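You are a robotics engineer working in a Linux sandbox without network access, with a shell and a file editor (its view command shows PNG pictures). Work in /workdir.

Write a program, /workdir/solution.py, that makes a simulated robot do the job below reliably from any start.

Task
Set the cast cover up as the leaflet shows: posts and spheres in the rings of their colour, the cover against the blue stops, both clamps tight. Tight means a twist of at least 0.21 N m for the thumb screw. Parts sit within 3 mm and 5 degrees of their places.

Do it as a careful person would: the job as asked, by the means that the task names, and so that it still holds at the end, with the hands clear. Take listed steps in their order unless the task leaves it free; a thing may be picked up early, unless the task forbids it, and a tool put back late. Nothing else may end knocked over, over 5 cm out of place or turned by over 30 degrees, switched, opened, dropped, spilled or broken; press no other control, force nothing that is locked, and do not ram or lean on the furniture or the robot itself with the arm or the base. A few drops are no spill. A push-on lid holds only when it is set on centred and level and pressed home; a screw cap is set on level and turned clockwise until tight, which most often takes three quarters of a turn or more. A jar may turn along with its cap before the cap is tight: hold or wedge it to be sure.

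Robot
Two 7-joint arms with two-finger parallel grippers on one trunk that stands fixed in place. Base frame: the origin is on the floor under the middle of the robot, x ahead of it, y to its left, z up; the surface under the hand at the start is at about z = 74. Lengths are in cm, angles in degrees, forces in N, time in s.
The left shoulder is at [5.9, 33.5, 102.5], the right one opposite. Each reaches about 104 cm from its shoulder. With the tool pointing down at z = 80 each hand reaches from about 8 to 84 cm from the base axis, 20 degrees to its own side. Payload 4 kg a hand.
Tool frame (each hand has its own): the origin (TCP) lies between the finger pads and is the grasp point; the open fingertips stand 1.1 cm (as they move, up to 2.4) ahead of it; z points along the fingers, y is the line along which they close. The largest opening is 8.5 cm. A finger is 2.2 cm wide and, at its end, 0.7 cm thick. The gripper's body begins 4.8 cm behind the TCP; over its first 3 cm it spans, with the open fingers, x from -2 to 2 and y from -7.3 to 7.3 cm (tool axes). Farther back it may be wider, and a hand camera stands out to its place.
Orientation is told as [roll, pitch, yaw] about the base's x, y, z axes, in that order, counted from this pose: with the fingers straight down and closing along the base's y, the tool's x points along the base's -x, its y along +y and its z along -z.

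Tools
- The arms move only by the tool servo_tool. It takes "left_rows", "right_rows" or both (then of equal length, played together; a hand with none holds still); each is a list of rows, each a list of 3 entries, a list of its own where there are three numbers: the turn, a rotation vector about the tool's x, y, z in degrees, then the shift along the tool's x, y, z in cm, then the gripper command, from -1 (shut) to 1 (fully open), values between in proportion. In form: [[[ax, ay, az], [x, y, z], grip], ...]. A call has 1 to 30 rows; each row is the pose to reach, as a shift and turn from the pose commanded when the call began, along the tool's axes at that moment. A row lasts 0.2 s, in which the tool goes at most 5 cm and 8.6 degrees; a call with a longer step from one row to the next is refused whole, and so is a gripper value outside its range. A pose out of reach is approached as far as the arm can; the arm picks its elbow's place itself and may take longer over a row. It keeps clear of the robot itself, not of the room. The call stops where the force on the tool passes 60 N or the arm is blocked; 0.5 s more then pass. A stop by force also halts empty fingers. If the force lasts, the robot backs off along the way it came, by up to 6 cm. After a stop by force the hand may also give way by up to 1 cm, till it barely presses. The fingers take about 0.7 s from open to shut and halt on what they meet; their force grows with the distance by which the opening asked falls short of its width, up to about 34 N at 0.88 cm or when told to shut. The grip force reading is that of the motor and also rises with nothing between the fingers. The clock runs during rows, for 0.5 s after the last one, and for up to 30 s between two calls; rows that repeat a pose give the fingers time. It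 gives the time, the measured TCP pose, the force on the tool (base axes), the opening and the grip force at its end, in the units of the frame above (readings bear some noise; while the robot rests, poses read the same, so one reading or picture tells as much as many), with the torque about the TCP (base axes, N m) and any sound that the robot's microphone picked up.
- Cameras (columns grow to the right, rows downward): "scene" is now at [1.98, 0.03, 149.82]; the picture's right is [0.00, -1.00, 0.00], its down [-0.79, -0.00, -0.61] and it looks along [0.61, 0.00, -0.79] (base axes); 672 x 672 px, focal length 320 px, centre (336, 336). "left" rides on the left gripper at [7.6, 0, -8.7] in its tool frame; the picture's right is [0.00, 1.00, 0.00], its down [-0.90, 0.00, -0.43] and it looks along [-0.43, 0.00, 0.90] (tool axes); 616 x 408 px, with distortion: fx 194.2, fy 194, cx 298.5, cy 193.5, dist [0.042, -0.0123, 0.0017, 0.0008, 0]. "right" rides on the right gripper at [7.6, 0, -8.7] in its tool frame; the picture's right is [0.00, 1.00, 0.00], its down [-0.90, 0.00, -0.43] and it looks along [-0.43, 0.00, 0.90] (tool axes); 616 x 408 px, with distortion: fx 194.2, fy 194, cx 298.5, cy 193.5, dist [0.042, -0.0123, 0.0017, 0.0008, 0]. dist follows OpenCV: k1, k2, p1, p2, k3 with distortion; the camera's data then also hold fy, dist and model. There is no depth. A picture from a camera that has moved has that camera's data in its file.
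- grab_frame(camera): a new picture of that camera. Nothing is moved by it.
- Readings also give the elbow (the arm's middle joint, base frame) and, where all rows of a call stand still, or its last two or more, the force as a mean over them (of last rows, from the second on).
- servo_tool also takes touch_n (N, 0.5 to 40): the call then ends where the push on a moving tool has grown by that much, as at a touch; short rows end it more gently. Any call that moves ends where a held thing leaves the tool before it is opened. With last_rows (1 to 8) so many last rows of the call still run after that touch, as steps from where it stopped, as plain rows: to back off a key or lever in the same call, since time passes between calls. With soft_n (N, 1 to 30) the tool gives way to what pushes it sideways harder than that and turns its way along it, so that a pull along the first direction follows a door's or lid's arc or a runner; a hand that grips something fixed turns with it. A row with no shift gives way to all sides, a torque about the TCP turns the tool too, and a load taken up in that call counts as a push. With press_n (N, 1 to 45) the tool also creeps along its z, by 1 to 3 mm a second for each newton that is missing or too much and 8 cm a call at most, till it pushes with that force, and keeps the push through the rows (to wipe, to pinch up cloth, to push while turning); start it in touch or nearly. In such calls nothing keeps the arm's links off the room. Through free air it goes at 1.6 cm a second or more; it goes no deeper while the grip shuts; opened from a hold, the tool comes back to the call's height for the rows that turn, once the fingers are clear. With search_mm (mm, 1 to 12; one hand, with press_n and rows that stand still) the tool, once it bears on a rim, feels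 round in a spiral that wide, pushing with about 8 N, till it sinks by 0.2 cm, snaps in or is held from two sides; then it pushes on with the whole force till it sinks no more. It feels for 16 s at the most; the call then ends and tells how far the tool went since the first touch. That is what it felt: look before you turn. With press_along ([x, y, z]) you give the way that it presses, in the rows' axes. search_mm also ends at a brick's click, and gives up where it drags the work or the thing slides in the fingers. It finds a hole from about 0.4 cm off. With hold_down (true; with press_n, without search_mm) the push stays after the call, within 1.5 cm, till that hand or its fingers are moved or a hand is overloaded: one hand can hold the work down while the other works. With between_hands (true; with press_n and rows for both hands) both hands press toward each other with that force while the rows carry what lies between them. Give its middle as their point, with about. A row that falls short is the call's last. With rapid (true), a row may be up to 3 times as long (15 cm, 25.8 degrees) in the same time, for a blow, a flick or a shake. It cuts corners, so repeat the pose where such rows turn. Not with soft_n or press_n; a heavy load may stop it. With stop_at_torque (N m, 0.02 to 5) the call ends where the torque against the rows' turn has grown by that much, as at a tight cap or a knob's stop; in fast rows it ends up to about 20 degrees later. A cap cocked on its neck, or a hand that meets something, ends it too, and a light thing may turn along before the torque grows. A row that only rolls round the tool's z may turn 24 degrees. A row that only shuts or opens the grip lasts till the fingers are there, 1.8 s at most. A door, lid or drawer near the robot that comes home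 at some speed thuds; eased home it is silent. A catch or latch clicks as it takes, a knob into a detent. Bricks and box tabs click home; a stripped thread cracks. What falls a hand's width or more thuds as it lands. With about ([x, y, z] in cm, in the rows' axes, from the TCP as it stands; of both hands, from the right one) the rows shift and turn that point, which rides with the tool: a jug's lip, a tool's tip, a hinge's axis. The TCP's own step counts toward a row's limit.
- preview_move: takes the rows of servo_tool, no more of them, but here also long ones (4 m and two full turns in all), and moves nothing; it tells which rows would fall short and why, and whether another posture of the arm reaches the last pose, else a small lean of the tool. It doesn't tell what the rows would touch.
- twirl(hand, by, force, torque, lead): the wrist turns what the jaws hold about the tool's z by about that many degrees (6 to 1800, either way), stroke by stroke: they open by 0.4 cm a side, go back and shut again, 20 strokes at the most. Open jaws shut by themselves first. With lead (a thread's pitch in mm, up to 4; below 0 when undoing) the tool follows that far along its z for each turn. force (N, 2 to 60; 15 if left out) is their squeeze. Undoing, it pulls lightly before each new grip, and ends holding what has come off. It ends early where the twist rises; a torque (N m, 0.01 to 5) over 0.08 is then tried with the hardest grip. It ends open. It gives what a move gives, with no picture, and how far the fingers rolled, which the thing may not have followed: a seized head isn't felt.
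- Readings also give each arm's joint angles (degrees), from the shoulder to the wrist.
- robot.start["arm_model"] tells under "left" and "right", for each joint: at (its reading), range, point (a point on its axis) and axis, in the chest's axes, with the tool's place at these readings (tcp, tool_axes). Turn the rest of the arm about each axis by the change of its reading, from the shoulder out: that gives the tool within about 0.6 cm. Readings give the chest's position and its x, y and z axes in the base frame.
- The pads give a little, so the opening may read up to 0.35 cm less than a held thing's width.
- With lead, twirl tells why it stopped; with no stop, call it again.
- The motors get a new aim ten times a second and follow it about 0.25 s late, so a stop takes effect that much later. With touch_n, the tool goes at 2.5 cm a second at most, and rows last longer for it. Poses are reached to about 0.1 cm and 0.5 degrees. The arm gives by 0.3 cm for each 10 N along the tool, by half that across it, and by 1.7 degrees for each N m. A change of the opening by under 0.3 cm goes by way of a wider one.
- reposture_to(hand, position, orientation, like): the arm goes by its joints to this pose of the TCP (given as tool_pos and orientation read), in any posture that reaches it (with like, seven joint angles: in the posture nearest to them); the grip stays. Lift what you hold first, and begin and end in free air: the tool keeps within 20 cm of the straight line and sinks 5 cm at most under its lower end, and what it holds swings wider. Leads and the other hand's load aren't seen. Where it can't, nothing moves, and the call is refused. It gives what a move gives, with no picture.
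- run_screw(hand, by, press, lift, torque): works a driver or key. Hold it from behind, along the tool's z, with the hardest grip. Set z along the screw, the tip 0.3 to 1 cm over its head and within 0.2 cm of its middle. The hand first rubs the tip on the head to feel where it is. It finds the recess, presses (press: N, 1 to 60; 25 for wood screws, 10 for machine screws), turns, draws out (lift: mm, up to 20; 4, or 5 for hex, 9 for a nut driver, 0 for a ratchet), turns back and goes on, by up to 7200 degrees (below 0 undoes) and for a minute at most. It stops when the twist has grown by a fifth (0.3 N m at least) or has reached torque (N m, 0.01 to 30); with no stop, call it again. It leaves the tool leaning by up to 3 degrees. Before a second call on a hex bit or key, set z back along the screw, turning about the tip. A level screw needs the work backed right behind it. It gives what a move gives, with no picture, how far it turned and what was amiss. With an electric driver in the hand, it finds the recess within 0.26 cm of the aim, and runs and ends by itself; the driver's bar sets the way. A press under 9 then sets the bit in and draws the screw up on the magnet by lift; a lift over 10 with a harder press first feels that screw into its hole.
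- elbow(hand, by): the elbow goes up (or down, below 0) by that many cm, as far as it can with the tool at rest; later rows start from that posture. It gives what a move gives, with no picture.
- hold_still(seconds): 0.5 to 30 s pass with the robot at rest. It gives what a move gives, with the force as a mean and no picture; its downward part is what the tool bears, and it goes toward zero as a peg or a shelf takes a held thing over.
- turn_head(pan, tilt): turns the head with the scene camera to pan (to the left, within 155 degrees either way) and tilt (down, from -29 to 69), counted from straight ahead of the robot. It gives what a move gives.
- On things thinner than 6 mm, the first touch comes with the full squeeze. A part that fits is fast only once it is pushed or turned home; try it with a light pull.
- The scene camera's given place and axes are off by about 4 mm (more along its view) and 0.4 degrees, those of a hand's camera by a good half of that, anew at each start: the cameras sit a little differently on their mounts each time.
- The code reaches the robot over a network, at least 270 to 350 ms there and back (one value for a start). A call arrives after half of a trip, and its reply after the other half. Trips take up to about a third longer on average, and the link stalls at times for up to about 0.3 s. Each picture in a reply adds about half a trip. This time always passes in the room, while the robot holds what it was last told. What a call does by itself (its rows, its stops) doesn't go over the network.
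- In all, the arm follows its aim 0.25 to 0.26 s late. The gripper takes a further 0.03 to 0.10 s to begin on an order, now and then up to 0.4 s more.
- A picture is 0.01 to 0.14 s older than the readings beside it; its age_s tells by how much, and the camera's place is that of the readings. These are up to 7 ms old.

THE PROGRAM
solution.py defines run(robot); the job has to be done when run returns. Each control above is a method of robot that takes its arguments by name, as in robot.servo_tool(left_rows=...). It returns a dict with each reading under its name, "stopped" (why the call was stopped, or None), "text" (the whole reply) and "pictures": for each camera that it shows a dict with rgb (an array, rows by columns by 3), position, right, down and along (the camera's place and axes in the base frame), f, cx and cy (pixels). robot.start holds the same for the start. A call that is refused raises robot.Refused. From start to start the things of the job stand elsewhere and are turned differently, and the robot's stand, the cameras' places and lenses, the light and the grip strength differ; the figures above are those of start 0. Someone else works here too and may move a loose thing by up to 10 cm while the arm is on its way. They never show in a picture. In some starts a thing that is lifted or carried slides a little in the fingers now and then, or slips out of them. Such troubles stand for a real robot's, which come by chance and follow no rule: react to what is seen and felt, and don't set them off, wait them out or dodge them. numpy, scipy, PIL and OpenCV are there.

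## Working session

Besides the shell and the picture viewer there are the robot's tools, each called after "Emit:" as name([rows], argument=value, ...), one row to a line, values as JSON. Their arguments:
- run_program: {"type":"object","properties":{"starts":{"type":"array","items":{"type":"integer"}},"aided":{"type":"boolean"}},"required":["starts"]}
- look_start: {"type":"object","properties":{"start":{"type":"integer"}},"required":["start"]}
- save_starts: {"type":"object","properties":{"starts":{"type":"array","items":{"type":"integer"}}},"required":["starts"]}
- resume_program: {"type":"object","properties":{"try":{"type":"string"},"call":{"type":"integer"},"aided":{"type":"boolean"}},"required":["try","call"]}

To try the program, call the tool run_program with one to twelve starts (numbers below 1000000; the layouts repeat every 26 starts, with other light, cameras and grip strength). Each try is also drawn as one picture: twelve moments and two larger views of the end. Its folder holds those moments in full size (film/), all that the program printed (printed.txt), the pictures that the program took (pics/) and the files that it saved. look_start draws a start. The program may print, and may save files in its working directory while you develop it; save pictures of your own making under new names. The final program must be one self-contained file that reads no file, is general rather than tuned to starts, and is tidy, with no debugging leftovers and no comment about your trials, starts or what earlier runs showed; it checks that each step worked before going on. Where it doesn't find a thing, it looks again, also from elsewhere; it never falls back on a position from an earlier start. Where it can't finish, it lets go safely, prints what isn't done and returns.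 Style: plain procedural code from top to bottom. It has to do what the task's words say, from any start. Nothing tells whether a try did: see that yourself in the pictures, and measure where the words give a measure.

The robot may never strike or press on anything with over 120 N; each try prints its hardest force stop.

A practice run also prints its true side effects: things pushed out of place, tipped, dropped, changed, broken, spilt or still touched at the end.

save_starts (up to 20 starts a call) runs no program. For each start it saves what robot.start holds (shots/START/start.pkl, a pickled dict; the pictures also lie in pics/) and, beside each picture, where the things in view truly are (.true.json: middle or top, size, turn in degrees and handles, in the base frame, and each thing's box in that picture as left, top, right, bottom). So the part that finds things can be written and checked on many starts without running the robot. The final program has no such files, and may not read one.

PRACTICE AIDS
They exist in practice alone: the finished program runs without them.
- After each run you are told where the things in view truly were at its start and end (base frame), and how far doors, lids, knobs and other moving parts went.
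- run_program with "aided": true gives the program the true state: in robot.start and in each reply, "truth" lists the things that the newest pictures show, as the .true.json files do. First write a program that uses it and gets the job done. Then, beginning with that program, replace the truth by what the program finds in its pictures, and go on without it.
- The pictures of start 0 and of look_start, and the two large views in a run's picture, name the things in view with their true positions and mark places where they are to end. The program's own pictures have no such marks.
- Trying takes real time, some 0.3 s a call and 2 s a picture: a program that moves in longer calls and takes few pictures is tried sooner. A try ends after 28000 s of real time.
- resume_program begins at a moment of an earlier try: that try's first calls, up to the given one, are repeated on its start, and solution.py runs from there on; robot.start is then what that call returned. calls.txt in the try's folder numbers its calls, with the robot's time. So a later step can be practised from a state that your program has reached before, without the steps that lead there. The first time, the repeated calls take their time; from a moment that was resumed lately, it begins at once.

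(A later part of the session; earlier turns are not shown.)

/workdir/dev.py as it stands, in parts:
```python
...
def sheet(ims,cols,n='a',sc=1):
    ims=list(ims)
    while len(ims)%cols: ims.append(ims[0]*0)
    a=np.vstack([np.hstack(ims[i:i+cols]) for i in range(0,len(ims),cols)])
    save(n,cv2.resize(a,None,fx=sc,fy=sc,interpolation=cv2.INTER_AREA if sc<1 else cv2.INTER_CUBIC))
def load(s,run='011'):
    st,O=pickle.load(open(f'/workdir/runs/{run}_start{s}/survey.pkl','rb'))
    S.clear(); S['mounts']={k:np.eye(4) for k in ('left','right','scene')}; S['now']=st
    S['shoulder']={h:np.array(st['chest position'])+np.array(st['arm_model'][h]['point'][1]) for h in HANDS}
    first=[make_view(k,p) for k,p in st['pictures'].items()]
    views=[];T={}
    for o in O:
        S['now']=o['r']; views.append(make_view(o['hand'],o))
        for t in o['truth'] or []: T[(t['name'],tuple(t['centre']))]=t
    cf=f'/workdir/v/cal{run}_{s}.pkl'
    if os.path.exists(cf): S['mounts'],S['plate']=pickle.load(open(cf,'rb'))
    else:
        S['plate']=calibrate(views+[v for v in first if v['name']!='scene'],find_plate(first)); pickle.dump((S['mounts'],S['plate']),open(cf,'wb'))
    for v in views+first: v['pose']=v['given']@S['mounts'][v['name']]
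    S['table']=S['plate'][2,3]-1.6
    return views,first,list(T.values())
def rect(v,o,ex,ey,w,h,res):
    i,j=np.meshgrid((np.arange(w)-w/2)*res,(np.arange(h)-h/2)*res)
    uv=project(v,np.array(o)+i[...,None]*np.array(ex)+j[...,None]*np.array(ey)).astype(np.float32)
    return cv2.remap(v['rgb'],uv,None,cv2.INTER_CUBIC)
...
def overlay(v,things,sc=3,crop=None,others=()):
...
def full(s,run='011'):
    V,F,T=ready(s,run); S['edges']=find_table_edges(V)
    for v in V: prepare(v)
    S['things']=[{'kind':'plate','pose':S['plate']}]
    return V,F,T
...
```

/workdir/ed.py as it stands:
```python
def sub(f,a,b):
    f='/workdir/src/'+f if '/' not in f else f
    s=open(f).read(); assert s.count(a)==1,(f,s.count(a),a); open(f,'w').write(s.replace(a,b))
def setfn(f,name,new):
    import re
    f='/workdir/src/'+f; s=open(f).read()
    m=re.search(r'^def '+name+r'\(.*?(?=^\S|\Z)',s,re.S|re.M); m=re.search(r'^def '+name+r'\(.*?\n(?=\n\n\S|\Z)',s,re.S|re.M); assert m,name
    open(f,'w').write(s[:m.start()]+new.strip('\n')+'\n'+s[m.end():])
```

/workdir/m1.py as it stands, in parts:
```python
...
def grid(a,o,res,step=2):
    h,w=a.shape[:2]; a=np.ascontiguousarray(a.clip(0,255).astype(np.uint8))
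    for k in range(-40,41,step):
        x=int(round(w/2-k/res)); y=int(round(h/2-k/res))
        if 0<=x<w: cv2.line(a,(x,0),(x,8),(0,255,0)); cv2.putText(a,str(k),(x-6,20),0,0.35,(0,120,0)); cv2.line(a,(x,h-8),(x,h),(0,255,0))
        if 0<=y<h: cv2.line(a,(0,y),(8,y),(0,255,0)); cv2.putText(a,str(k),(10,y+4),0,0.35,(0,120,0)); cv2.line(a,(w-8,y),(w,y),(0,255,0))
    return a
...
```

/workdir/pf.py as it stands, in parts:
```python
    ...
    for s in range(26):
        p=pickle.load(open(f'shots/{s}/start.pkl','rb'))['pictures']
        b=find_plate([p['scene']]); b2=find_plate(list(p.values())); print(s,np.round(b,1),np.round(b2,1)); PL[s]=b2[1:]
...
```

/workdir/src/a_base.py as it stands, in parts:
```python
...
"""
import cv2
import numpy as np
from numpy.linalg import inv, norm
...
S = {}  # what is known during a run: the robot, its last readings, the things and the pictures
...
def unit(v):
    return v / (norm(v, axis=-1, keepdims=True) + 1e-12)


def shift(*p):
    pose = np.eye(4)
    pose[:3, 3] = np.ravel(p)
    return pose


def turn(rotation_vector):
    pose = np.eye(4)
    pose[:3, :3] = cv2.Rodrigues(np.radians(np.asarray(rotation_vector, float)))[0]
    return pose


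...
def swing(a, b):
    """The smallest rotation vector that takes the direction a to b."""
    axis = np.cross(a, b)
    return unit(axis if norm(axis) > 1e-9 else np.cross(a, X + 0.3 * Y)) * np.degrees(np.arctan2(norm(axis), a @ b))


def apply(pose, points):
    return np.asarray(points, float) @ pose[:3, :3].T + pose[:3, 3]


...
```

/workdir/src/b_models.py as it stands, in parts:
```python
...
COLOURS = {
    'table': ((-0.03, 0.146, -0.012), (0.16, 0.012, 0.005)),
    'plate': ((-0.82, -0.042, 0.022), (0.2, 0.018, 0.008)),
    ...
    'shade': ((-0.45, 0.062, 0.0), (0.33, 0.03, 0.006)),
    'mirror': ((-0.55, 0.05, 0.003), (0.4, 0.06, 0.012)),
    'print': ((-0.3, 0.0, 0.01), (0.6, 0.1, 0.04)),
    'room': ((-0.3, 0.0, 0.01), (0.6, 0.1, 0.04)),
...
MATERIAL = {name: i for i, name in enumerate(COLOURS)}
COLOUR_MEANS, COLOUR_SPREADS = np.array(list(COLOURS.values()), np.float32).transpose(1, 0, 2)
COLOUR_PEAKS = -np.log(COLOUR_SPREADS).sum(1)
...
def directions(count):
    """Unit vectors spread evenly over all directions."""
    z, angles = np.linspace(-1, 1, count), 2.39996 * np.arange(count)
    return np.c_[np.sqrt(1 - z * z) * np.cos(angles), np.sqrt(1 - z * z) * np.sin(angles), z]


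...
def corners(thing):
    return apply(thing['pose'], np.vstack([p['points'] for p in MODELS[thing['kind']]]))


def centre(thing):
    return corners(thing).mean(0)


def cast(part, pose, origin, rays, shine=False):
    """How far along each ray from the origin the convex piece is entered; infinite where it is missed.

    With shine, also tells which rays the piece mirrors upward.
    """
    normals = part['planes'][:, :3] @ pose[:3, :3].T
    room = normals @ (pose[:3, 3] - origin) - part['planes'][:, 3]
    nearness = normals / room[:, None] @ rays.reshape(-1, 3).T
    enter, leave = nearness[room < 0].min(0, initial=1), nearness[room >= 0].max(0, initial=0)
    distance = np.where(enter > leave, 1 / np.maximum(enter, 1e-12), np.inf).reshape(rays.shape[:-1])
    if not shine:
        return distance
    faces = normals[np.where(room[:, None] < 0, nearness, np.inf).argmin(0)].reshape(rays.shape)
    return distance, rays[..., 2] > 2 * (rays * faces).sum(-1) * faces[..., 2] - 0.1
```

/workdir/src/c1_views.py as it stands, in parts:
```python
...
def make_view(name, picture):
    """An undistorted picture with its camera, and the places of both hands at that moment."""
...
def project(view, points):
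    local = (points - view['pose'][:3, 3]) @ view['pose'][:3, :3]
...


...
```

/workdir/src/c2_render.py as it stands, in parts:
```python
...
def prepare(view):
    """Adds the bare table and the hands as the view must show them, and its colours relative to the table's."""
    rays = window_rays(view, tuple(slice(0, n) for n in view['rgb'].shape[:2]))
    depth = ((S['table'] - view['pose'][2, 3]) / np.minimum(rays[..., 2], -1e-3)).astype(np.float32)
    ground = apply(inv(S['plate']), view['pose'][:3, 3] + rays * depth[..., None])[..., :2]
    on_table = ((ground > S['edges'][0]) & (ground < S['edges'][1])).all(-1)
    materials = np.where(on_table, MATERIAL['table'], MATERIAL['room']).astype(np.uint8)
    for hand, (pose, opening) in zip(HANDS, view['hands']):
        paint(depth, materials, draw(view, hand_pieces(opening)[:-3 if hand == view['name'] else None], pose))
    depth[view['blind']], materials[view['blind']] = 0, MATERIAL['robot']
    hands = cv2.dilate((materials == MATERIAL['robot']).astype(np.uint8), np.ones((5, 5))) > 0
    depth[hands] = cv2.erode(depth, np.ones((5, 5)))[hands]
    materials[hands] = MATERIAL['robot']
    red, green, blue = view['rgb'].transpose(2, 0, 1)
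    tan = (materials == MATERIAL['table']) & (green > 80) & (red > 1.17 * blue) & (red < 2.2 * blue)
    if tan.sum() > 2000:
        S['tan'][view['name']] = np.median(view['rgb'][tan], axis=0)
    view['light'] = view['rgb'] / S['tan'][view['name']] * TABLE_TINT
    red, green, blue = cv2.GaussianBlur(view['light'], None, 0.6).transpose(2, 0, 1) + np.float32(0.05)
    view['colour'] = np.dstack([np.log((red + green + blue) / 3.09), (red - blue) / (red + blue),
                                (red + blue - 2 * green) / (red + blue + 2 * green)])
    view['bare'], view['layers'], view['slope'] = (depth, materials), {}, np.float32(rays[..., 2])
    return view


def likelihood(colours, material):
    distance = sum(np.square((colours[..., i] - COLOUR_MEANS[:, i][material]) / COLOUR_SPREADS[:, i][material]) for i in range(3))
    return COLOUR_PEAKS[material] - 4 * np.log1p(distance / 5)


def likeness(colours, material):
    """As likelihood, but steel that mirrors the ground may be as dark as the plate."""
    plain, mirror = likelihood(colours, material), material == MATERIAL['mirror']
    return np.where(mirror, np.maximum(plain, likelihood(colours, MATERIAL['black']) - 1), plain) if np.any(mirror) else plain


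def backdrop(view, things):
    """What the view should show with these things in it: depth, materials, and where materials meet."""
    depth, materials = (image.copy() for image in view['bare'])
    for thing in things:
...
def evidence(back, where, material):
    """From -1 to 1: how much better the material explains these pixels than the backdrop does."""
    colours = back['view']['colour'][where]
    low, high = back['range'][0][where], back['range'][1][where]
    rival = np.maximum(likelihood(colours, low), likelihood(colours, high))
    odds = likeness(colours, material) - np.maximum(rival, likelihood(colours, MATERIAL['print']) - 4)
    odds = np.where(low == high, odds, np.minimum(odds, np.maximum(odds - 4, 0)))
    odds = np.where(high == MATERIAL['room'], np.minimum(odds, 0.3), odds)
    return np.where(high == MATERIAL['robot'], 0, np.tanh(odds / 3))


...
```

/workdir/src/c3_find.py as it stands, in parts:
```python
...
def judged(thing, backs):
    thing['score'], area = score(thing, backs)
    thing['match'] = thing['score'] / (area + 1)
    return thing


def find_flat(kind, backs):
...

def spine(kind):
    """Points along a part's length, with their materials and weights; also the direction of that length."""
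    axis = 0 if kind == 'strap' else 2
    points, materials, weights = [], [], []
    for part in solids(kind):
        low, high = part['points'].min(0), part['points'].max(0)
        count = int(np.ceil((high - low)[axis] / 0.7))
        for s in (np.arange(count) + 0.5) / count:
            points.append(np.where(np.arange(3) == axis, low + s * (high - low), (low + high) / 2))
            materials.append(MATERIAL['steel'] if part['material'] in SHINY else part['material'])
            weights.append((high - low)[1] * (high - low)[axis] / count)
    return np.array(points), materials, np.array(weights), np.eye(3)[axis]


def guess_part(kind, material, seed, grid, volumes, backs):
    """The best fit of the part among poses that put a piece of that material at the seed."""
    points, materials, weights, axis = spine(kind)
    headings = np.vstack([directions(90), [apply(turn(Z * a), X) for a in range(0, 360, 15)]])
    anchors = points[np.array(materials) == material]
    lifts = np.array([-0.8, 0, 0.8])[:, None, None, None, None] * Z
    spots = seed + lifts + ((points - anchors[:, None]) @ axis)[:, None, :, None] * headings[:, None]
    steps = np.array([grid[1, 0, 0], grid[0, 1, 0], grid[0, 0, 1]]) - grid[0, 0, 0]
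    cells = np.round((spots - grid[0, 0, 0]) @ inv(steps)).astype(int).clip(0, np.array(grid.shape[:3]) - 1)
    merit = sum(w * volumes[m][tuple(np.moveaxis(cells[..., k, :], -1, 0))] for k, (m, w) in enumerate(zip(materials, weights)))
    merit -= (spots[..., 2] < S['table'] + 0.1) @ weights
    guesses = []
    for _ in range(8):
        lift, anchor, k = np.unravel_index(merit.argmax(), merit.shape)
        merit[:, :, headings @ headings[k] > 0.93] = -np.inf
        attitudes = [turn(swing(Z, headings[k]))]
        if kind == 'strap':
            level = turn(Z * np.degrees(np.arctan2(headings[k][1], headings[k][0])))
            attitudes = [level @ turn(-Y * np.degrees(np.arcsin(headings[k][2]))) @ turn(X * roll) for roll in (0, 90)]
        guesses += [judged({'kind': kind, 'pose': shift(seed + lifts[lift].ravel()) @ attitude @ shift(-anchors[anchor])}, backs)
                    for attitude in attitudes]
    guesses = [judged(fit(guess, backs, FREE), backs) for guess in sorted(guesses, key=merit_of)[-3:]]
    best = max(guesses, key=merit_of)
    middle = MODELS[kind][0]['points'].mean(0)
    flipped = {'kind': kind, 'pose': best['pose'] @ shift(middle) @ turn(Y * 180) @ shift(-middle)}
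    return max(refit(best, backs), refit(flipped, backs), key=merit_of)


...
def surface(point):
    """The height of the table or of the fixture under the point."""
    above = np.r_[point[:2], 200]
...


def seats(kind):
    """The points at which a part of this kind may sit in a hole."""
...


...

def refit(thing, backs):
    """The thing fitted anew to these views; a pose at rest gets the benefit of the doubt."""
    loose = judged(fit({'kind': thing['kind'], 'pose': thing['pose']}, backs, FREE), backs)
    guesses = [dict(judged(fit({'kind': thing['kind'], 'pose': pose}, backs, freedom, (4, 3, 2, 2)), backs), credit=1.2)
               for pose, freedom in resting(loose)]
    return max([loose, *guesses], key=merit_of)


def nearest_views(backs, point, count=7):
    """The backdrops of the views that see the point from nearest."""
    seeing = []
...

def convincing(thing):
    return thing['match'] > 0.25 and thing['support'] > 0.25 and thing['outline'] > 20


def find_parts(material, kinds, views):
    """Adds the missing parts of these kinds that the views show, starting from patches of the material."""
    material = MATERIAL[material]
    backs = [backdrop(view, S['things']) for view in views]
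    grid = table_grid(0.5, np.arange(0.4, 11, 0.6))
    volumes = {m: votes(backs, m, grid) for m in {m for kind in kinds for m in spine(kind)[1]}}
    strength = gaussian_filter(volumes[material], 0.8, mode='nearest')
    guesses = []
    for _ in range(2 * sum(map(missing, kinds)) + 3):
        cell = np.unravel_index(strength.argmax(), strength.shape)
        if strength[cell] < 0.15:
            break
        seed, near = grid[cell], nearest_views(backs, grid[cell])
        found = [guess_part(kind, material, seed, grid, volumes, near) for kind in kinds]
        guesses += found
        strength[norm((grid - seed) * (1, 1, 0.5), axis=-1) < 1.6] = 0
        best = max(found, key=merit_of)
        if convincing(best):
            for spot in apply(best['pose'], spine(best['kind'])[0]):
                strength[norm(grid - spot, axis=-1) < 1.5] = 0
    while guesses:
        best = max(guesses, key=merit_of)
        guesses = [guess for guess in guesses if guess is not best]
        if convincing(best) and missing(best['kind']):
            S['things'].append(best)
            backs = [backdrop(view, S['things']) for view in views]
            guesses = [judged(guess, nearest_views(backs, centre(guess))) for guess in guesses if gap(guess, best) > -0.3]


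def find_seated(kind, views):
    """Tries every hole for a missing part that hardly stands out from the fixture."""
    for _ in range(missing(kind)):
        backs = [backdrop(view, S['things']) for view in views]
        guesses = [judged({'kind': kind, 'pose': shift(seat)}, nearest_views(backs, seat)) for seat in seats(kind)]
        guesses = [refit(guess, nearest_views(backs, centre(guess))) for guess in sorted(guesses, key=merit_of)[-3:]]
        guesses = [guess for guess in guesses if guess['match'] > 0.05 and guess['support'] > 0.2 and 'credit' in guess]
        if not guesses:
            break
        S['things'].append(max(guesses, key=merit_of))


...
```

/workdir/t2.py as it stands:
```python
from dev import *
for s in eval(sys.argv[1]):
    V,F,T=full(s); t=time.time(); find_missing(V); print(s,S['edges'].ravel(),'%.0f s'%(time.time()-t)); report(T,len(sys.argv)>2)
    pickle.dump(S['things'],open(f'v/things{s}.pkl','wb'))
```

```bash
cd /workdir; export OMP_NUM_THREADS=1; cat > p.py <<'E'
from ed import *
setfn('c3_find.py','guess_part','''
def guess_part(kind, material, seed, grid, volumes, backs):
    """The best fit of the part among poses that put a piece of that material at the seed."""
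    points, materials, weights, axis = spine(kind)
    headings = np.vstack([Z, -Z, [apply(turn(Z * a), X) for a in range(0, 360, 15)], directions(90)])
    anchors = points[np.array(materials) == material]
    lifts = np.array([-0.8, 0, 0.8])[:, None, None, None, None] * Z
    spots = seed + lifts + ((points - anchors[:, None]) @ axis)[:, None, :, None] * headings[:, None]
    steps = np.array([grid[1, 0, 0], grid[0, 1, 0], grid[0, 0, 1]]) - grid[0, 0, 0]
    cells = np.round((spots - grid[0, 0, 0]) @ inv(steps)).astype(int).clip(0, np.array(grid.shape[:3]) - 1)
    merit = sum(w * volumes[m][tuple(np.moveaxis(cells[..., k, :], -1, 0))] for k, (m, w) in enumerate(zip(materials, weights)))
    merit -= (spots[..., 2] < S['table'] + 0.1) @ weights
    merit[..., :26] += 0.6
    guesses = []
    for _ in range(14):
        lift, anchor, k = np.unravel_index(merit.argmax(), merit.shape)
        merit[:, :, headings @ headings[k] > 0.93] = -np.inf
        attitudes = [turn(swing(Z, headings[k]))]
        if kind == 'strap':
            level = turn(Z * np.degrees(np.arctan2(headings[k][1], headings[k][0])))
            attitudes = [level @ turn(-Y * np.degrees(np.arcsin(headings[k][2]))) @ turn(X * roll) for roll in (0, 90)]
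        for attitude in attitudes:
            guess = {'kind': kind, 'pose': shift(seed + lifts[lift].ravel()) @ attitude @ shift(-anchors[anchor]), 'freedom': FREE}
            guesses.append(max((judged(other, backs) for other in [guess, *resting(guess, backs)]), key=merit_of))
    best = max((judged(fit(guess, backs, guess['freedom']), backs) for guess in sorted(guesses, key=merit_of)[-5:]), key=merit_of)
    return refit(best, backs)
''')
setfn('c3_find.py','resting','''
def resting(thing, backs):
    """The thing in each nearby pose in which it could be at rest, with the freedom that is left to it there."""
    kind, pose, middle = thing['kind'], thing['pose'], centre(thing)
    sight = backs[0]['view']['pose'][:3, 3] - middle
    up = pose[2, :3]
    if kind in ('strap', 'cover'):
        ups = [Z, -Z, Y, -Y] if kind == 'strap' else [Z]
    else:
        tilt = np.radians(LYING_TILT.get(kind, 90))
        ups = [Z, -Z, unit(np.r_[up[:2] + 1e-6, 0]) * np.sin(tilt) + Z * np.cos(tilt)]
    found = []
    for side in (side for side in ups if side @ up > 0.5):
        level = shift(middle) @ turn(swing(pose[:3, :3] @ side, Z)) @ shift(-middle) @ pose
        lowest = corners({'kind': kind, 'pose': level})[:, 2].min()
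        found.append((shift(sight / sight[2] * (surface(middle) - lowest)) @ level, FLAT))
        if side is Z and kind not in ('strap', 'cover'):
            found += [(shift(seat), 0.02 * FLAT) for seat in seats(kind) if norm(seat - level[:3, 3]) < 1.5]
    return [{'kind': kind, 'pose': pose, 'freedom': freedom, 'credit': 1.2} for pose, freedom in found]
''')
setfn('c3_find.py','refit','''
def refit(thing, backs):
    """The thing fitted anew to these views, either way round; a pose at rest gets the benefit of the doubt."""
    middle = MODELS[thing['kind']][0]['points'].mean(0)
    guesses = []
    for pose in thing['pose'], thing['pose'] @ shift(middle) @ turn(Y * 180) @ shift(-middle):
        loose = judged(fit({'kind': thing['kind'], 'pose': pose}, backs, FREE), backs)
        guesses += [loose, *[judged(fit(guess, backs, guess['freedom'], (4, 3, 2, 2)), backs) for guess in resting(loose, backs)]]
    return max([judged(thing, backs), *guesses], key=merit_of)
''')
setfn('c3_find.py','convincing','''
def convincing(thing, match=0.2, support=0.22):
    body = apply(thing['pose'], MODELS[thing['kind']][0]['points'].mean(0))
    return thing['match'] > match and thing['support'] > support and thing['outline'] > 20 and body[2] > surface(body) + 0.1
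''')
sub('c3_find.py',"guess['match'] > 0.05 and guess['support'] > 0.2 and 'credit' in guess","convincing(guess, 0.03) and 'credit' in guess")
sub('c3_find.py',"return max([judged(thing, backs), *guesses], key=merit_of)","return max(guesses, key=merit_of)")
sub('c3_find.py',"    return refit(best, backs)","    return max(best, refit(best, backs), key=merit_of)")
sub('c3_find.py',"        found = [guess_part(kind, material, seed, grid, volumes, near) for kind in kinds]\n        guesses += found\n        strength[norm((grid - seed) * (1, 1, 0.5), axis=-1) < 1.6] = 0\n",
"        strength[norm((grid - seed) * (1, 1, 0.5), axis=-1) < 1.6] = 0\n        if not near:\n            continue\n        found = [guess_part(kind, material, seed, grid, volumes, near) for kind in kinds]\n        guesses += found\n")
sub('c3_find.py',"""        guesses = [refit(guess, nearest_views(backs, centre(guess))) for guess in sorted(guesses, key=merit_of)[-3:]]
""","""        guesses = [guess for guess in sorted(guesses, key=lambda guess: guess['match'])[-4:] if guess['score']]
        guesses = [refit(guess, nearest_views(backs, guess['pose'][:3, 3])) for guess in guesses]
""")
E
python p.py; (python t2.py "[0,1,2,3,5,6]" v > v/o1.txt &  python t2.py "[8,11,16,18,22,24]" v > v/o2.txt; wait); cat v/o1.txt v/o2.txt | grep -v -E "rack|strap rest|leaflet" | awk '/^[0-9]|BAD|MISS|missing|m0\.[0-2]|s0\.[0-2]/'
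```

```text
0 [-19.5 -64.5  40.   64.5] 62 s
  sphere      [  4.99 -30.94   1.39] t73 m0.80 s0.26 n421 [-0.04 -0.09 -0.01] 73 
  button      [14.97  2.77  0.86] t90 m0.63 s0.27 n296 [-0.25  0.42  0.06] 90 BAD
  MISSED rest button [-18.77  21.05   1.  ] 180
  missing {'button': 1}
1 [-19.5 -64.5  40.   64.5] 56 s
  pillar      [ -7.33 -40.87   3.09] t3 m0.88 s0.55 n242 [-0.15 -0.13 -0.21] 0 BAD
  strap       [ 16.54 -39.05   0.34] t6 m0.81 s0.60 n142 [-0.08 -0.11 -0.26] 0 BAD
  sphere      [ -1.44 -28.51   4.03] t0 m0.14 s0.32 n351 [-0.06 -0.07  0.03] 0 
2 [-19.5 -64.5  38.5  64.5] 47 s
  sphere      [-16.85 -22.34   3.36] t0 m0.27 s0.43 n294 [-0.1  -0.03  0.06] 0 
  screw       [-10.06 -15.5    1.09] t82 m0.60 s0.28 n505 
3 [-20.  -65.   40.   64.5] 61 s
  sphere      [ -1.41 -28.57   4.01] t0 m0.19 s0.34 n362 [ 0.   -0.05  0.01] 0 
  screw       [ -6.65 -15.17   1.03] t82 m0.62 s0.28 n490 
  button      [-18.42   2.33   1.05] t0 m0.40 s0.29 n315 [-0.    0.05  0.05] 0 
5 [-20.  -64.5  39.5  64.5] 67 s
  post        [ 2.77 42.2   3.2 ] t180 m0.66 s0.55 n52 [-0.03  0.29  0.1 ] 0 BAD
  sphere      [ -0.09 -29.41   4.08] t0 m0.22 s0.32 n370 [ 0.02 -0.02  0.08] 0 
  button      [ 4.96 17.43  0.87] t90 m0.87 s0.27 n237 [-0.03  0.03  0.07] 90 
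  MISSED rest button [16.   12.81  0.8 ] 90
  missing {'button': 1}
6 [-19.5 -64.5  39.   64.5] 82 s
  standoff    [ 8.79 46.35  1.91] t180 m0.73 s0.59 n37 [-0.18  0.66  0.01] 0 BAD
  screw       [  4.   -17.56   1.05] t81 m0.76 s0.29 n535 
  MISSED datum sphere [  5.07 -30.1    1.9 ] 63
  missing {'sphere': 1}
8 [-19.5 -64.5  42.5  64.5] 69 s
  pillar      [17.38 10.08  1.26] t4 m0.45 s0.28 n211 
  post        [ 6.63 42.25  3.19] t180 m0.64 s0.60 n66 [0.14 0.28 0.09] 0 BAD
  sphere      [ -0.34 -30.91   4.07] t0 m0.26 s0.42 n335 [-0.03 -0.07  0.07] 0 
  button      [-16.61  30.43   0.37] t2 m0.57 s0.56 n171 [-0.   -0.03 -0.63] 180 BAD
  MISSED heel pillar [ 17.09 -47.34   3.3 ] 0
  missing {'screw': 1}
11 [-19.5 -65.   39.5  64.5] 60 s
  sphere      [ -1.42 -28.56   4.02] t0 m0.21 s0.33 n369 [ 0.02 -0.07  0.02] 0 
  button      [-7.87  7.88  1.81] t2 m0.24 s0.44 n320 [ 0.07 -0.03  0.11] 0 
16 [-19.5 -65.   39.5  64.5] 55 s
  button      [-5.52 36.78  2.06] t4 m0.73 s0.50 n198 [ 0.02 -0.05 -0.04] 11 BAD
  button      [-8.17 17.91  1.35] t91 m0.54 s0.28 n300 [ 0.06 -0.32  0.35] 0 BAD
18 [-19.5 -64.5  40.   64.5] 68 s
22 [-19.5 -64.5  42.   64.5] 58 s
24 [-19.5 -65.   39.   64.5] 76 s/workdir/src/b_models.py:143: RuntimeWarning: divide by zero encountered in divide
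  nearness = normals / room[:, None] @ rays.reshape(-1, 3).T
/workdir/src/b_models.py:143: RuntimeWarning: invalid value encountered in divide
  nearness = normals / room[:, None] @ rays.reshape(-1, 3).T
/workdir/src/b_models.py:143: RuntimeWarning: invalid value encountered in matmul
  nearness = normals / room[:, None] @ rays.reshape(-1, 3).T
/workdir/src/b_models.py:143: RuntimeWarning: divide by zero encountered in divide
  nearness = normals / room[:, None] @ rays.reshape(-1, 3).T
/workdir/src/b_models.py:143: RuntimeWarning: invalid value encountered in divide
  nearness = normals / room[:, None] @ rays.reshape(-1, 3).T
/workdir/src/b_models.py:143: RuntimeWarning: invalid value encountered in matmul
  nearness = normals / room[:, None] @ rays.reshape(-1, 3).T
```

```bash
cd /workdir; export OMP_NUM_THREADS=1; python - <<'E'
from ed import *
sub('b_models.py',"- part['planes'][:, 3]\n","- part['planes'][:, 3] + 1e-9\n")
E
cat > t6.py <<'E'
from dev import *
ims=[]
for s,p,r in eval(sys.argv[1]):
    V,F,T=full(s); S['things']=pickle.load(open(f'v/things{s}.pkl','rb'))
    c=np.array(p)+[*S['plate'][:2,3],74]; B=nearest_views([backdrop(v,[]) for v in V],c,7); row=[]
    near=[t for t in S['things'][1:] if norm(centre(t)-c)<3]
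    for b in B:
        v=b['view']; uv=project(v,c); h=194*r/norm(v['pose'][:3,3]-c)*1.2
        row.append(cv2.resize(overlay(v,near,220/2/h,(uv[0]-h,uv[1]-h,uv[0]+h,uv[1]+h)),(220,220)))
    while len(row)<7: row.append(row[0]*0)
    ims+=row
sheet(ims,7)
E
python t6.py "[(0,(15.2,2.35,.8),2.5),(0,(-18.77,21.05,1),2.5),(5,(16,12.8,.8),2.5),(6,(5.07,-30.1,1.9),5),(8,(17.38,10.08,1.26),6),(8,(-16.6,30.4,1),2.5),(16,(-8.2,18.2,1),2.5)]"
```

```text
(no output)
```

View /workdir/v/a.png

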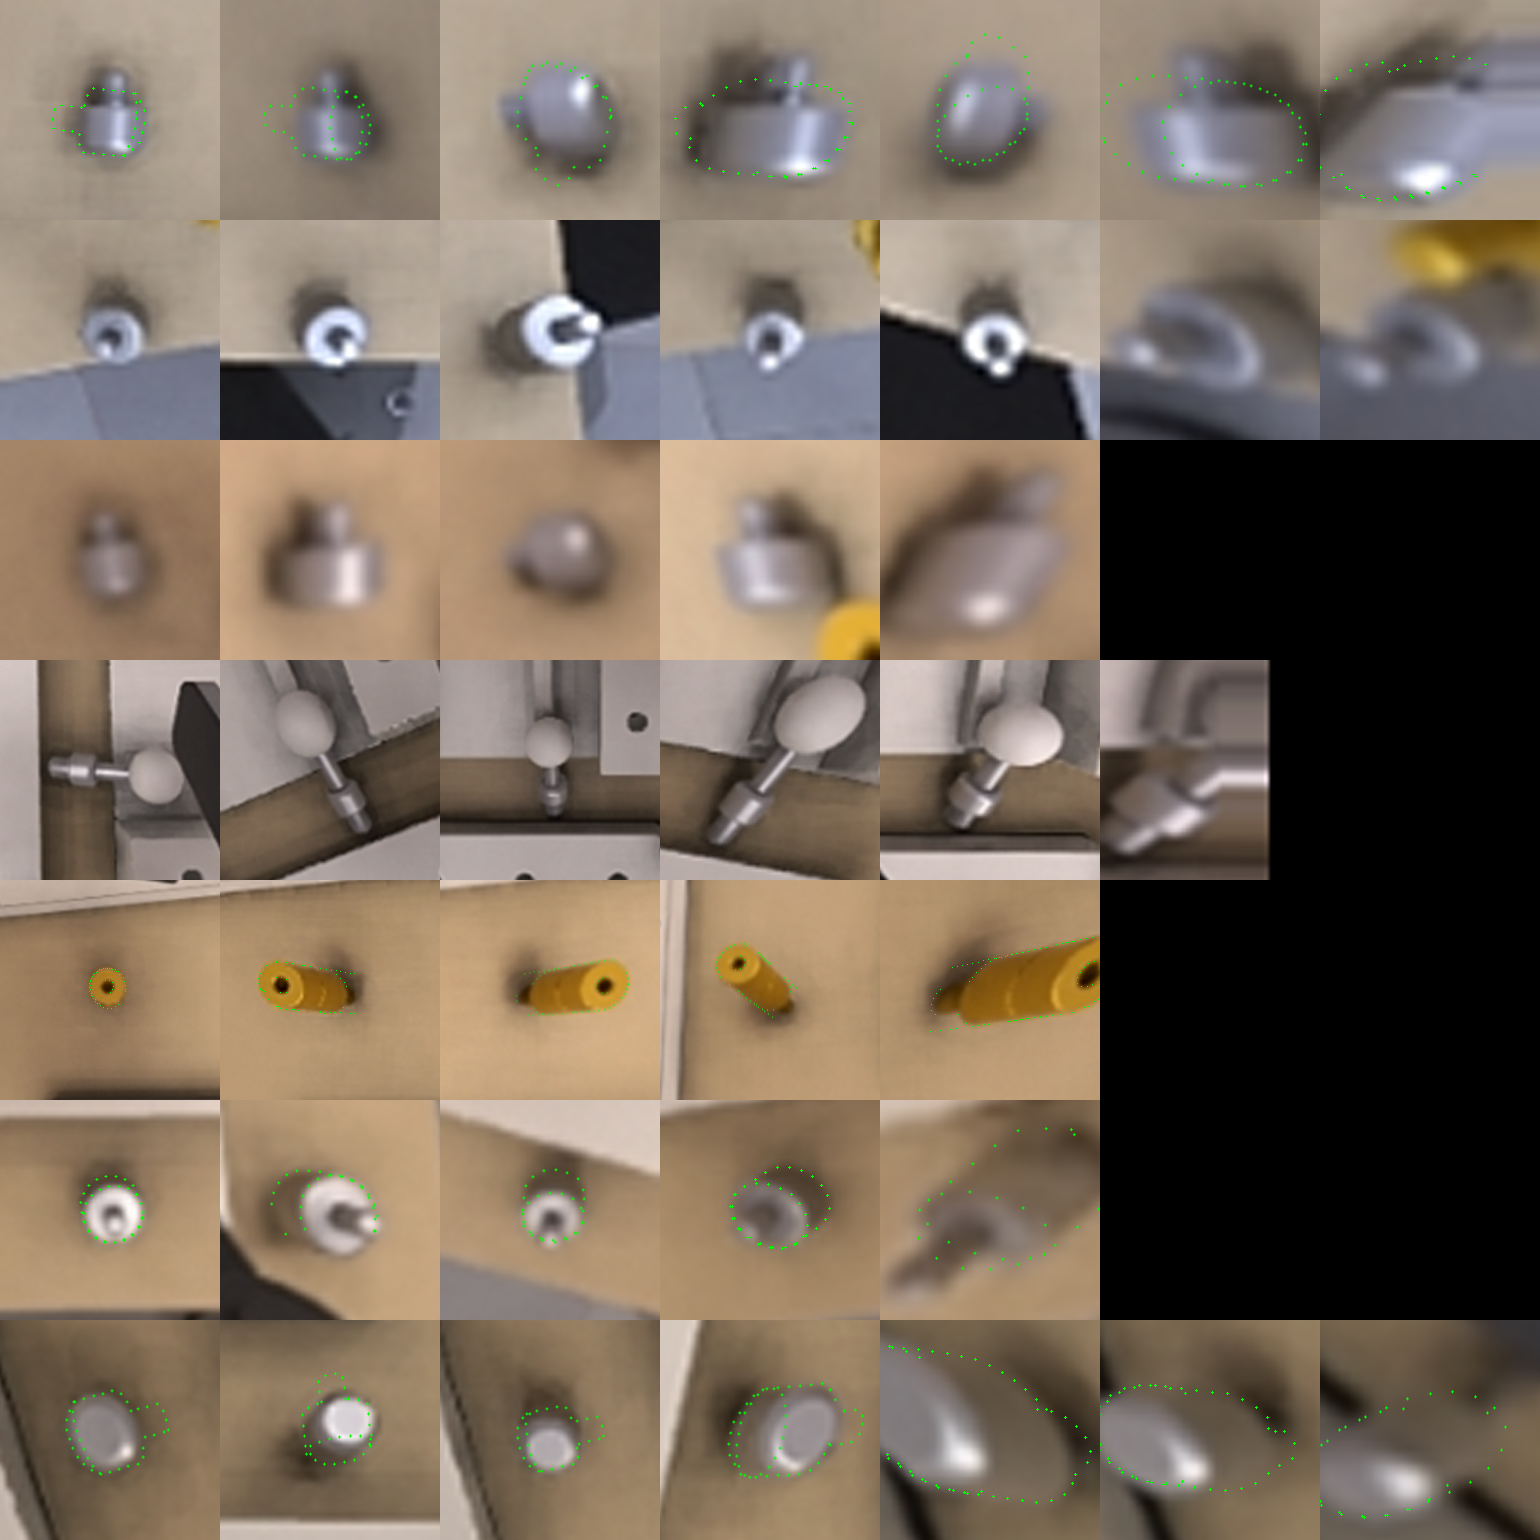

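```bash
cd /workdir; export OMP_NUM_THREADS=1; cat > t10.py <<'E'
from dev import *
# colour statistics: ring round standing/lying parts (shadow), steel and mirror pixels of well fitted buttons
for s in (0,1,3,5,8,16,18,24):
    V,F,T=full(s); S['things']=pickle.load(open(f'v/things{s}.pkl','rb')); sh=[];st=[];mi=[]
    for v in V:
        b=backdrop(v,S['things']); tab=b['materials']==MATERIAL['table']
        d=cv2.distanceTransform(np.uint8(tab),cv2.DIST_L2,3); c=v['colour']
        sh.append(c[(d>2.5)&(d<8)&(c[...,0]<-0.4)&(b['depth']<35)])
        for m,l in((MATERIAL['steel'],st),(MATERIAL['mirror'],mi)):
            k=cv2.erode(np.uint8(b['materials']==m),np.ones((3,3)))>0
            l.append(c[k&(b['depth']<35)])
    for n,l in(('shadow',sh),('steel',st),('mirror',mi)):
        a=np.vstack(l); print(s,n.ljust(7),len(a),*[np.round(np.percentile(a[:,i],[10,30,50,70,90]),3).tolist() for i in range(3)])
E
python t10.py 2>&1 | sort -k2,2 | cut -c1-200 | sed 's/\([0-9]\.[0-9][0-9][0-9]\)[0-9]*/\1/g'
```

```text
0 mirror  1483 [-0.826, -0.61, -0.478, -0.386, -0.266] [-0.001, 0.038, 0.082, 0.103, 0.117] [-0.008, -0.004, -0.0, 0.006, 0.012]
1 mirror  1944 [-0.593, -0.429, -0.338, -0.27, -0.126] [0.002, 0.055, 0.108, 0.119, 0.135] [-0.008, -0.005, -0.002, 0.003, 0.008]
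16 mirror  1971 [-0.773, -0.571, -0.475, -0.403, -0.239] [0.004, 0.057, 0.077, 0.097, 0.121] [-0.006, -0.001, 0.003, 0.007, 0.013]
18 mirror  1137 [-0.667, -0.513, -0.388, -0.32, -0.229] [-0.008, -0.003, 0.031, 0.11, 0.129] [-0.009, -0.005, 0.004, 0.007, 0.009]
24 mirror  1638 [-0.605, -0.467, -0.381, -0.313, -0.227] [-0.005, 0.001, 0.021, 0.108, 0.13] [-0.009, -0.003, 0.007, 0.01, 0.015]
3 mirror  2021 [-0.594, -0.427, -0.36, -0.313, -0.222] [0.006, 0.093, 0.11, 0.121, 0.136] [-0.011, -0.008, -0.006, -0.003, 0.006]
5 mirror  1395 [-0.6, -0.469, -0.381, -0.289, -0.176] [-0.002, 0.005, 0.08, 0.12, 0.134] [-0.009, -0.006, -0.002, 0.004, 0.007]
8 mirror  1689 [-0.638, -0.45, -0.366, -0.298, -0.209] [-0.006, 0.006, 0.098, 0.12, 0.143] [-0.008, -0.004, 0.0, 0.008, 0.012]
0 shadow  20198 [-0.802, -0.641, -0.54, -0.473, -0.42] [0.125, 0.139, 0.145, 0.15, 0.159] [-0.015, -0.012, -0.01, -0.008, -0.005]
1 shadow  21708 [-0.797, -0.631, -0.543, -0.474, -0.422] [0.137, 0.148, 0.155, 0.162, 0.172] [-0.014, -0.011, -0.01, -0.008, -0.005]
16 shadow  27880 [-0.818, -0.645, -0.546, -0.477, -0.422] [0.131, 0.142, 0.148, 0.154, 0.164] [-0.013, -0.011, -0.009, -0.006, -0.003]
18 shadow  19472 [-0.746, -0.607, -0.526, -0.466, -0.421] [0.133, 0.143, 0.149, 0.154, 0.162] [-0.014, -0.012, -0.01, -0.009, -0.006]
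24 shadow  26705 [-0.853, -0.669, -0.558, -0.482, -0.423] [0.13, 0.144, 0.152, 0.158, 0.168] [-0.014, -0.012, -0.009, -0.007, -0.004]
3 shadow  18389 [-0.8, -0.625, -0.533, -0.471, -0.42] [0.138, 0.15, 0.157, 0.163, 0.172] [-0.015, -0.012, -0.011, -0.009, -0.006]
5 shadow  19191 [-0.779, -0.607, -0.518, -0.46, -0.419] [0.14, 0.152, 0.157, 0.162, 0.17] [-0.015, -0.013, -0.011, -0.009, -0.006]
8 shadow  19355 [-0.78, -0.614, -0.525, -0.466, -0.42] [0.143, 0.154, 0.159, 0.164, 0.174] [-0.013, -0.01, -0.009, -0.007, -0.004]
0 steel   2668 [-0.398, -0.162, -0.07, 0.036, 0.244] [-0.024, -0.016, -0.011, -0.004, 0.012] [0.001, 0.008, 0.011, 0.014, 0.018]
1 steel   3335 [-0.382, -0.112, -0.016, 0.165, 0.305] [-0.024, -0.019, -0.014, -0.005, 0.01] [-0.0, 0.005, 0.011, 0.014, 0.017]
16 steel   3024 [-0.316, -0.134, -0.06, 0.025, 0.261] [-0.045, -0.033, -0.026, -0.016, 0.007] [0.013, 0.016, 0.018, 0.02, 0.022]
18 steel   3259 [-0.349, -0.19, -0.077, 0.081, 0.345] [-0.02, -0.013, -0.006, 0.0, 0.011] [-0.002, 0.007, 0.011, 0.013, 0.017]
24 steel   3743 [-0.386, -0.181, -0.075, 0.027, 0.264] [-0.032, -0.023, -0.017, -0.01, 0.003] [0.009, 0.013, 0.016, 0.019, 0.023]
3 steel   2481 [-0.423, -0.115, 0.012, 0.128, 0.267] [-0.02, -0.012, -0.006, 0.002, 0.02] [-0.004, 0.004, 0.007, 0.01, 0.014]
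5 steel   2404 [-0.348, -0.14, -0.077, -0.008, 0.173] [-0.017, -0.01, -0.005, 0.002, 0.011] [0.003, 0.007, 0.01, 0.012, 0.015]
8 steel   2136 [-0.387, -0.147, -0.066, 0.05, 0.33] [-0.043, -0.029, -0.022, -0.015, 0.001] [0.009, 0.013, 0.015, 0.018, 0.021]
```

```bash
cd /workdir; export OMP_NUM_THREADS=1; cat > p.py <<'E'
from ed import *
sub('b_models.py',"""    'mirror': ((-0.55, 0.05, 0.003), (0.4, 0.06, 0.012)),
""","""    'mirror': ((-0.5, 0.02, 0.006), (0.35, 0.035, 0.009)),
    'mirrored table': ((-0.37, 0.108, -0.005), (0.18, 0.018, 0.006)),
""")
sub('b_models.py',"'table': ((-0.03, 0.146, -0.012), (0.16, 0.012, 0.005))","'table': ((-0.03, 0.149, -0.011), (0.16, 0.012, 0.005))")
setfn('c2_render.py','likelihood','''
def likelihood(colours, material):
    """The log likelihood of the colours under the material; the table may lie in shadow."""
    light, warmth, tint = ((colours[..., i] - COLOUR_MEANS[:, i][material]) / COLOUR_SPREADS[:, i][material] for i in range(3))
    light = np.where((material == MATERIAL['table']) & (light < 0), 0.35 * light, light)
    return COLOUR_PEAKS[material] - 4 * np.log1p((light * light + warmth * warmth + tint * tint) / 5)
''')
setfn('c2_render.py','likeness','''
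def likeness(colours, material):
    """As likelihood, but steel that mirrors the ground may look like the table or the plate."""
    plain, mirror = likelihood(colours, material), material == MATERIAL['mirror']
    if not np.any(mirror):
        return plain
    mirrored = np.maximum(likelihood(colours, MATERIAL['mirrored table']), likelihood(colours, MATERIAL['black']) - 1)
    return np.where(mirror, np.maximum(plain, mirrored), plain)
''')
sub('c2_render.py',"np.maximum(rival, likelihood(colours, MATERIAL['print']) - 4)\n","np.maximum(rival, back['view']['other'][where])\n")
sub('c2_render.py',"    view['bare'], view['layers']","""    view['other'] = np.max([likelihood(view['colour'], MATERIAL[name]) - 5 for name in ('print', 'gold', 'red')], axis=0)
    view['bare'], view['layers']""")
E
python p.py; (python t2.py "[0,1,2,3,5,6]" v > v/o1.txt &  python t2.py "[8,11,16,18,22,24]" v > v/o2.txt; wait); cat v/o1.txt v/o2.txt | grep -v -E "rack|strap rest|leaflet" | awk '/^[0-9]|BAD|MISS|missing|m0\.[0-2]|s0\.[0-2]/'
```

```text
0 [-20.  -64.5  40.   64.5] 81 s
  button      [-18.84  21.07   0.4 ] t2 m0.52 s0.36 n263 [-0.06  0.02 -0.6 ] 180 BAD
1 [-20.  -64.5  40.   64.5] 71 s
  pillar      [ -7.33 -40.87   3.09] t3 m0.84 s0.55 n241 [-0.15 -0.13 -0.21] 0 BAD
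  strap       [ 16.54 -39.05   0.33] t7 m0.75 s0.60 n141 [-0.08 -0.11 -0.27] 0 BAD
  sphere      [ -1.44 -28.51   4.03] t0 m0.26 s0.31 n351 [-0.06 -0.07  0.03] 0 
2 [-20.  -64.5  38.5  64.5] 59 s
  screw       [-10.22 -15.13   1.09] t82 m0.49 s0.28 n442 
3 [-20.  -65.   40.   64.5] 70 s
  button      [-18.43   2.33   1.05] t0 m0.46 s0.27 n318 [-0.02  0.05  0.05] 0 
5 [-20.  -64.5  39.5  64.5] 68 s
  post        [ 2.77 42.2   3.2 ] t180 m0.70 s0.55 n52 [-0.02  0.29  0.1 ] 0 BAD
  button      [ 4.95 17.43  0.87] t90 m0.90 s0.26 n236 [-0.04  0.03  0.07] 90 
6 [-20.  -64.5  39.   64.5] 78 s
  standoff    [ 8.79 46.37  1.91] t180 m0.67 s0.61 n37 [-0.17  0.67  0.01] 0 BAD
  sphere      [  5.28 -30.24   1.51] t73 m0.80 s0.28 n457 [ 0.21 -0.14 -0.39] 63 BAD
8 [-20.  -64.5  42.5  64.5] 79 s
  pillar      [ 17.17 -48.02   2.34] t2 m0.83 s0.79 n49 [ 0.07 -0.68 -0.96] 0 BAD
  post        [ 6.63 42.25  3.19] t180 m0.67 s0.60 n66 [0.14 0.28 0.09] 0 BAD
  button      [-16.63  30.45   0.38] t3 m0.55 s0.52 n175 [-0.02 -0.02 -0.62] 180 BAD
  missing {'screw': 1}
11 [-20.  -65.   39.5  64.5] 71 s
  button      [-7.87  7.88  1.81] t2 m0.26 s0.44 n320 [ 0.07 -0.03  0.11] 0 
16 [-20.  -65.   39.5  64.5] 69 s
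  button      [-8.17 17.9   1.44] t101 m0.67 s0.32 n297 [ 0.06 -0.33  0.44] 0 BAD
18 [-20.  -64.5  40.   64.5] 65 s
22 [-20.  -64.5  42.   64.5] 63 s
24 [-20.  -65.   39.   64.5] 73 s
```

```bash
cd /workdir; export OMP_NUM_THREADS=1; cat > p.py <<'E'
from ed import *
setfn('c3_find.py','refit','''
def refit(thing, backs):
    """The thing fitted anew to these views, either way round; a pose at rest gets the benefit of the doubt."""
    kind = thing['kind']
    middle = MODELS[kind][0]['points'].mean(0)
    loose = [fit({'kind': kind, 'pose': thing['pose'] @ shift(middle) @ turn(Y * angle) @ shift(-middle)}, backs, FREE) for angle in (0, 180)]
    guesses = [guess for other in loose for guess in resting(other, backs)]
    if kind == 'button':
        head = shift(apply(loose[0]['pose'], middle))
        attitudes = [np.eye(4), turn(Y * 180), *[turn(Z * yaw) @ turn(Y * 90) for yaw in range(0, 360, 45)]]
        guesses += [guess for attitude in attitudes for guess in resting({'kind': kind, 'pose': head @ attitude @ shift(-middle)}, backs)]
    guesses = [fit(guess, backs, guess['freedom'], (4, 3, 2, 2)) for guess in guesses]
    return max((judged(guess, backs) for guess in loose + guesses), key=merit_of)
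''')
setfn('c3_find.py','merit_of','''
def sunk(thing):
    """Whether an end of the part lies inside the table or a fixture, other than in a hole."""
    ends = apply(thing['pose'], spine(thing['kind'])[0])
    end = ends[ends[:, 2].argmin()]
    return end[2] < surface(end) + 0.05 and all(norm((seat - end)[:2]) > 0.5 for seat in seats(thing['kind']))


def merit_of(thing):
    return thing['score'] * (0.1 + thing.get('support', 0)) * thing.get('credit', 1)
''')
sub('c3_find.py',"""    thing['match'] = thing['score'] / (area + 1)
""","""    thing['match'] = thing['score'] / (area + 1)
    if thing['kind'] in COUNTS and 'credit' not in thing and sunk(thing):
        thing['credit'] = 0.5
""")
sub('c3_find.py',"convincing(guess, 0.03) and 'credit' in guess","convincing(guess, 0.05) and guess.get('credit', 1) > 1")
sub('c3_find.py',"def spine(kind)","@cache\ndef spine(kind)")
sub('a_base.py',"import cv2\n","from functools import cache\n\nimport cv2\n")
E
python p.py; python t2.py "[0,8,16]" v | grep -E "^[0-9]|button|screw|missing"; python - <<'E'
from dev import *
V,F,T=full(8); sheet([F[[f['name'] for f in F].index('scene')]['rgb'][250:500,80:620]],1,sc=2.5)
E
```

```text
0 [-20.  -64.5  40.   64.5] 111 s
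  screw       [ 24.71 -35.2    1.11] t82 m0.69 s0.43 n259 
  screw       [ 17.31 -29.18   1.09] t82 m0.71 s0.36 n211 
  button      [15.15  2.29  0.86] t90 m0.88 s0.35 n287 [-0.08 -0.05  0.06] 90 
  button      [ 2.66 31.71  1.11] t0 m0.80 s0.45 n279 [-0.07 -0.04  0.11] 0 
  MISSED rest button [-18.77  21.05   1.  ] 180
  missing {'button': 1}
8 [-20.  -64.5  42.5  64.5] 119 s
  screw       [ 24.16 -20.35   1.11] t82 m0.64 s0.41 n474 
  button      [-12.39  19.17   1.12] t0 m0.60 s0.38 n315 [0.02 0.   0.12] 0 
  button      [15.75 36.8   1.12] t0 m0.74 s0.49 n156 [ 0.06 -0.06  0.12] 0 
  button      [-16.6   30.42   1.12] t180 m0.55 s0.32 n162 [ 0.01 -0.04  0.12] 180 
  missing {'screw': 1}
16 [-20.  -65.   39.5  64.5] 101 s
  screw       [-16.04 -22.45   1.03] t82 m0.53 s0.36 n627 
  screw       [ 26.94 -37.94   1.04] t81 m0.66 s0.48 n104 
  button      [-8.2  18.24  1.05] t0 m0.73 s0.41 n344 [0.04 0.01 0.05] 0 
  button      [ 0.94 39.11  1.05] t0 m0.76 s0.49 n189 [ 0.07 -0.02  0.05] 0 
  button      [-5.52 36.74  2.08] t7 m0.75 s0.49 n196 [ 0.02 -0.08 -0.02] 11 
```

View /workdir/v/a.png

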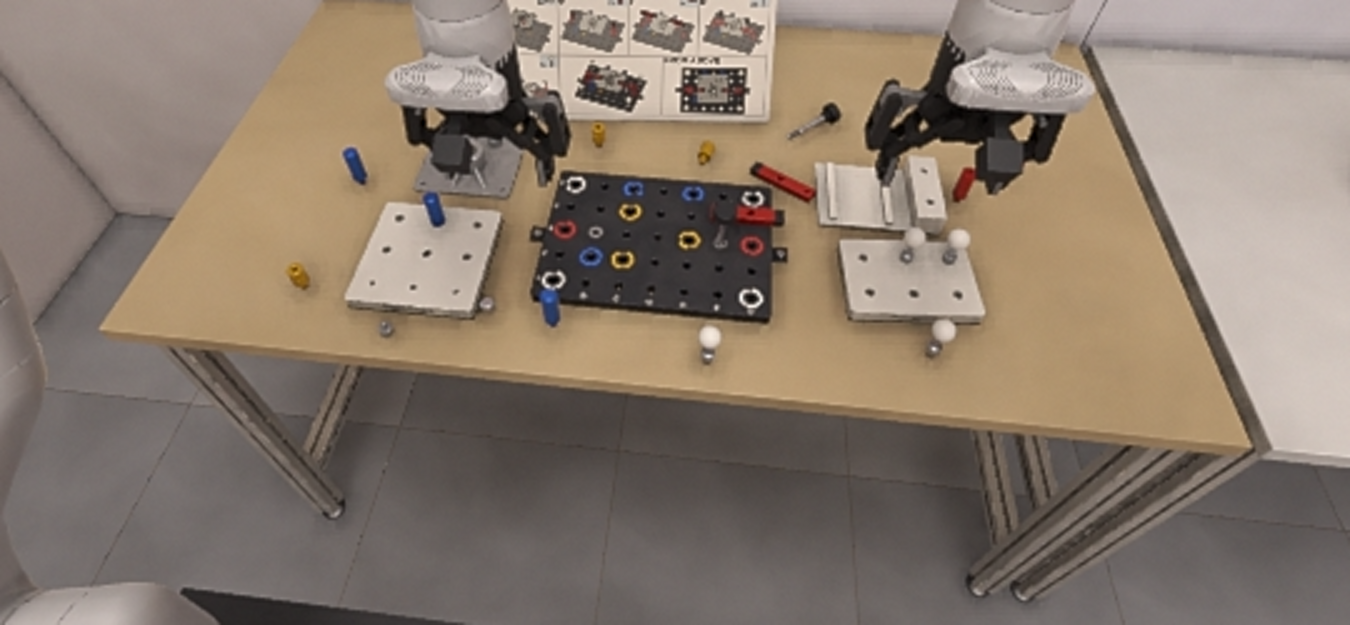

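```bash
cd /workdir; export OMP_NUM_THREADS=1; python t6.py "[(8,(0,-8,6),6)]"; cp v/a.png v/b.png; python - <<'E'
from dev import *
import json
ims=[]
for s in range(26):
    st=pickle.load(open(f'shots/{s}/start.pkl','rb')); p=st['pictures']['scene']; PL=pickle.load(open('PL.pkl','rb'))[s]
    S['mounts']={k:np.eye(4) for k in ('left','right','scene')}; S['now']=st; v=make_view('scene',p)
    if s==0: print(PL)
    x,y=PL[-3:-1] if len(PL)==4 and PL[0]<30 else PL[:2]
    a=np.ascontiguousarray(rect(v,(x+5,y-16,77),(0,-1,0),(-1,0,0),300,260,0.2).clip(0,255).astype(np.uint8)); cv2.putText(a,str(s),(5,20),0,0.7,(0,255,0),2); ims.append(a)
sheet(ims,6)
E
```

```text
(np.float64(52.10000000000008), np.float64(-4.100000000000435), np.float64(0.0))
```

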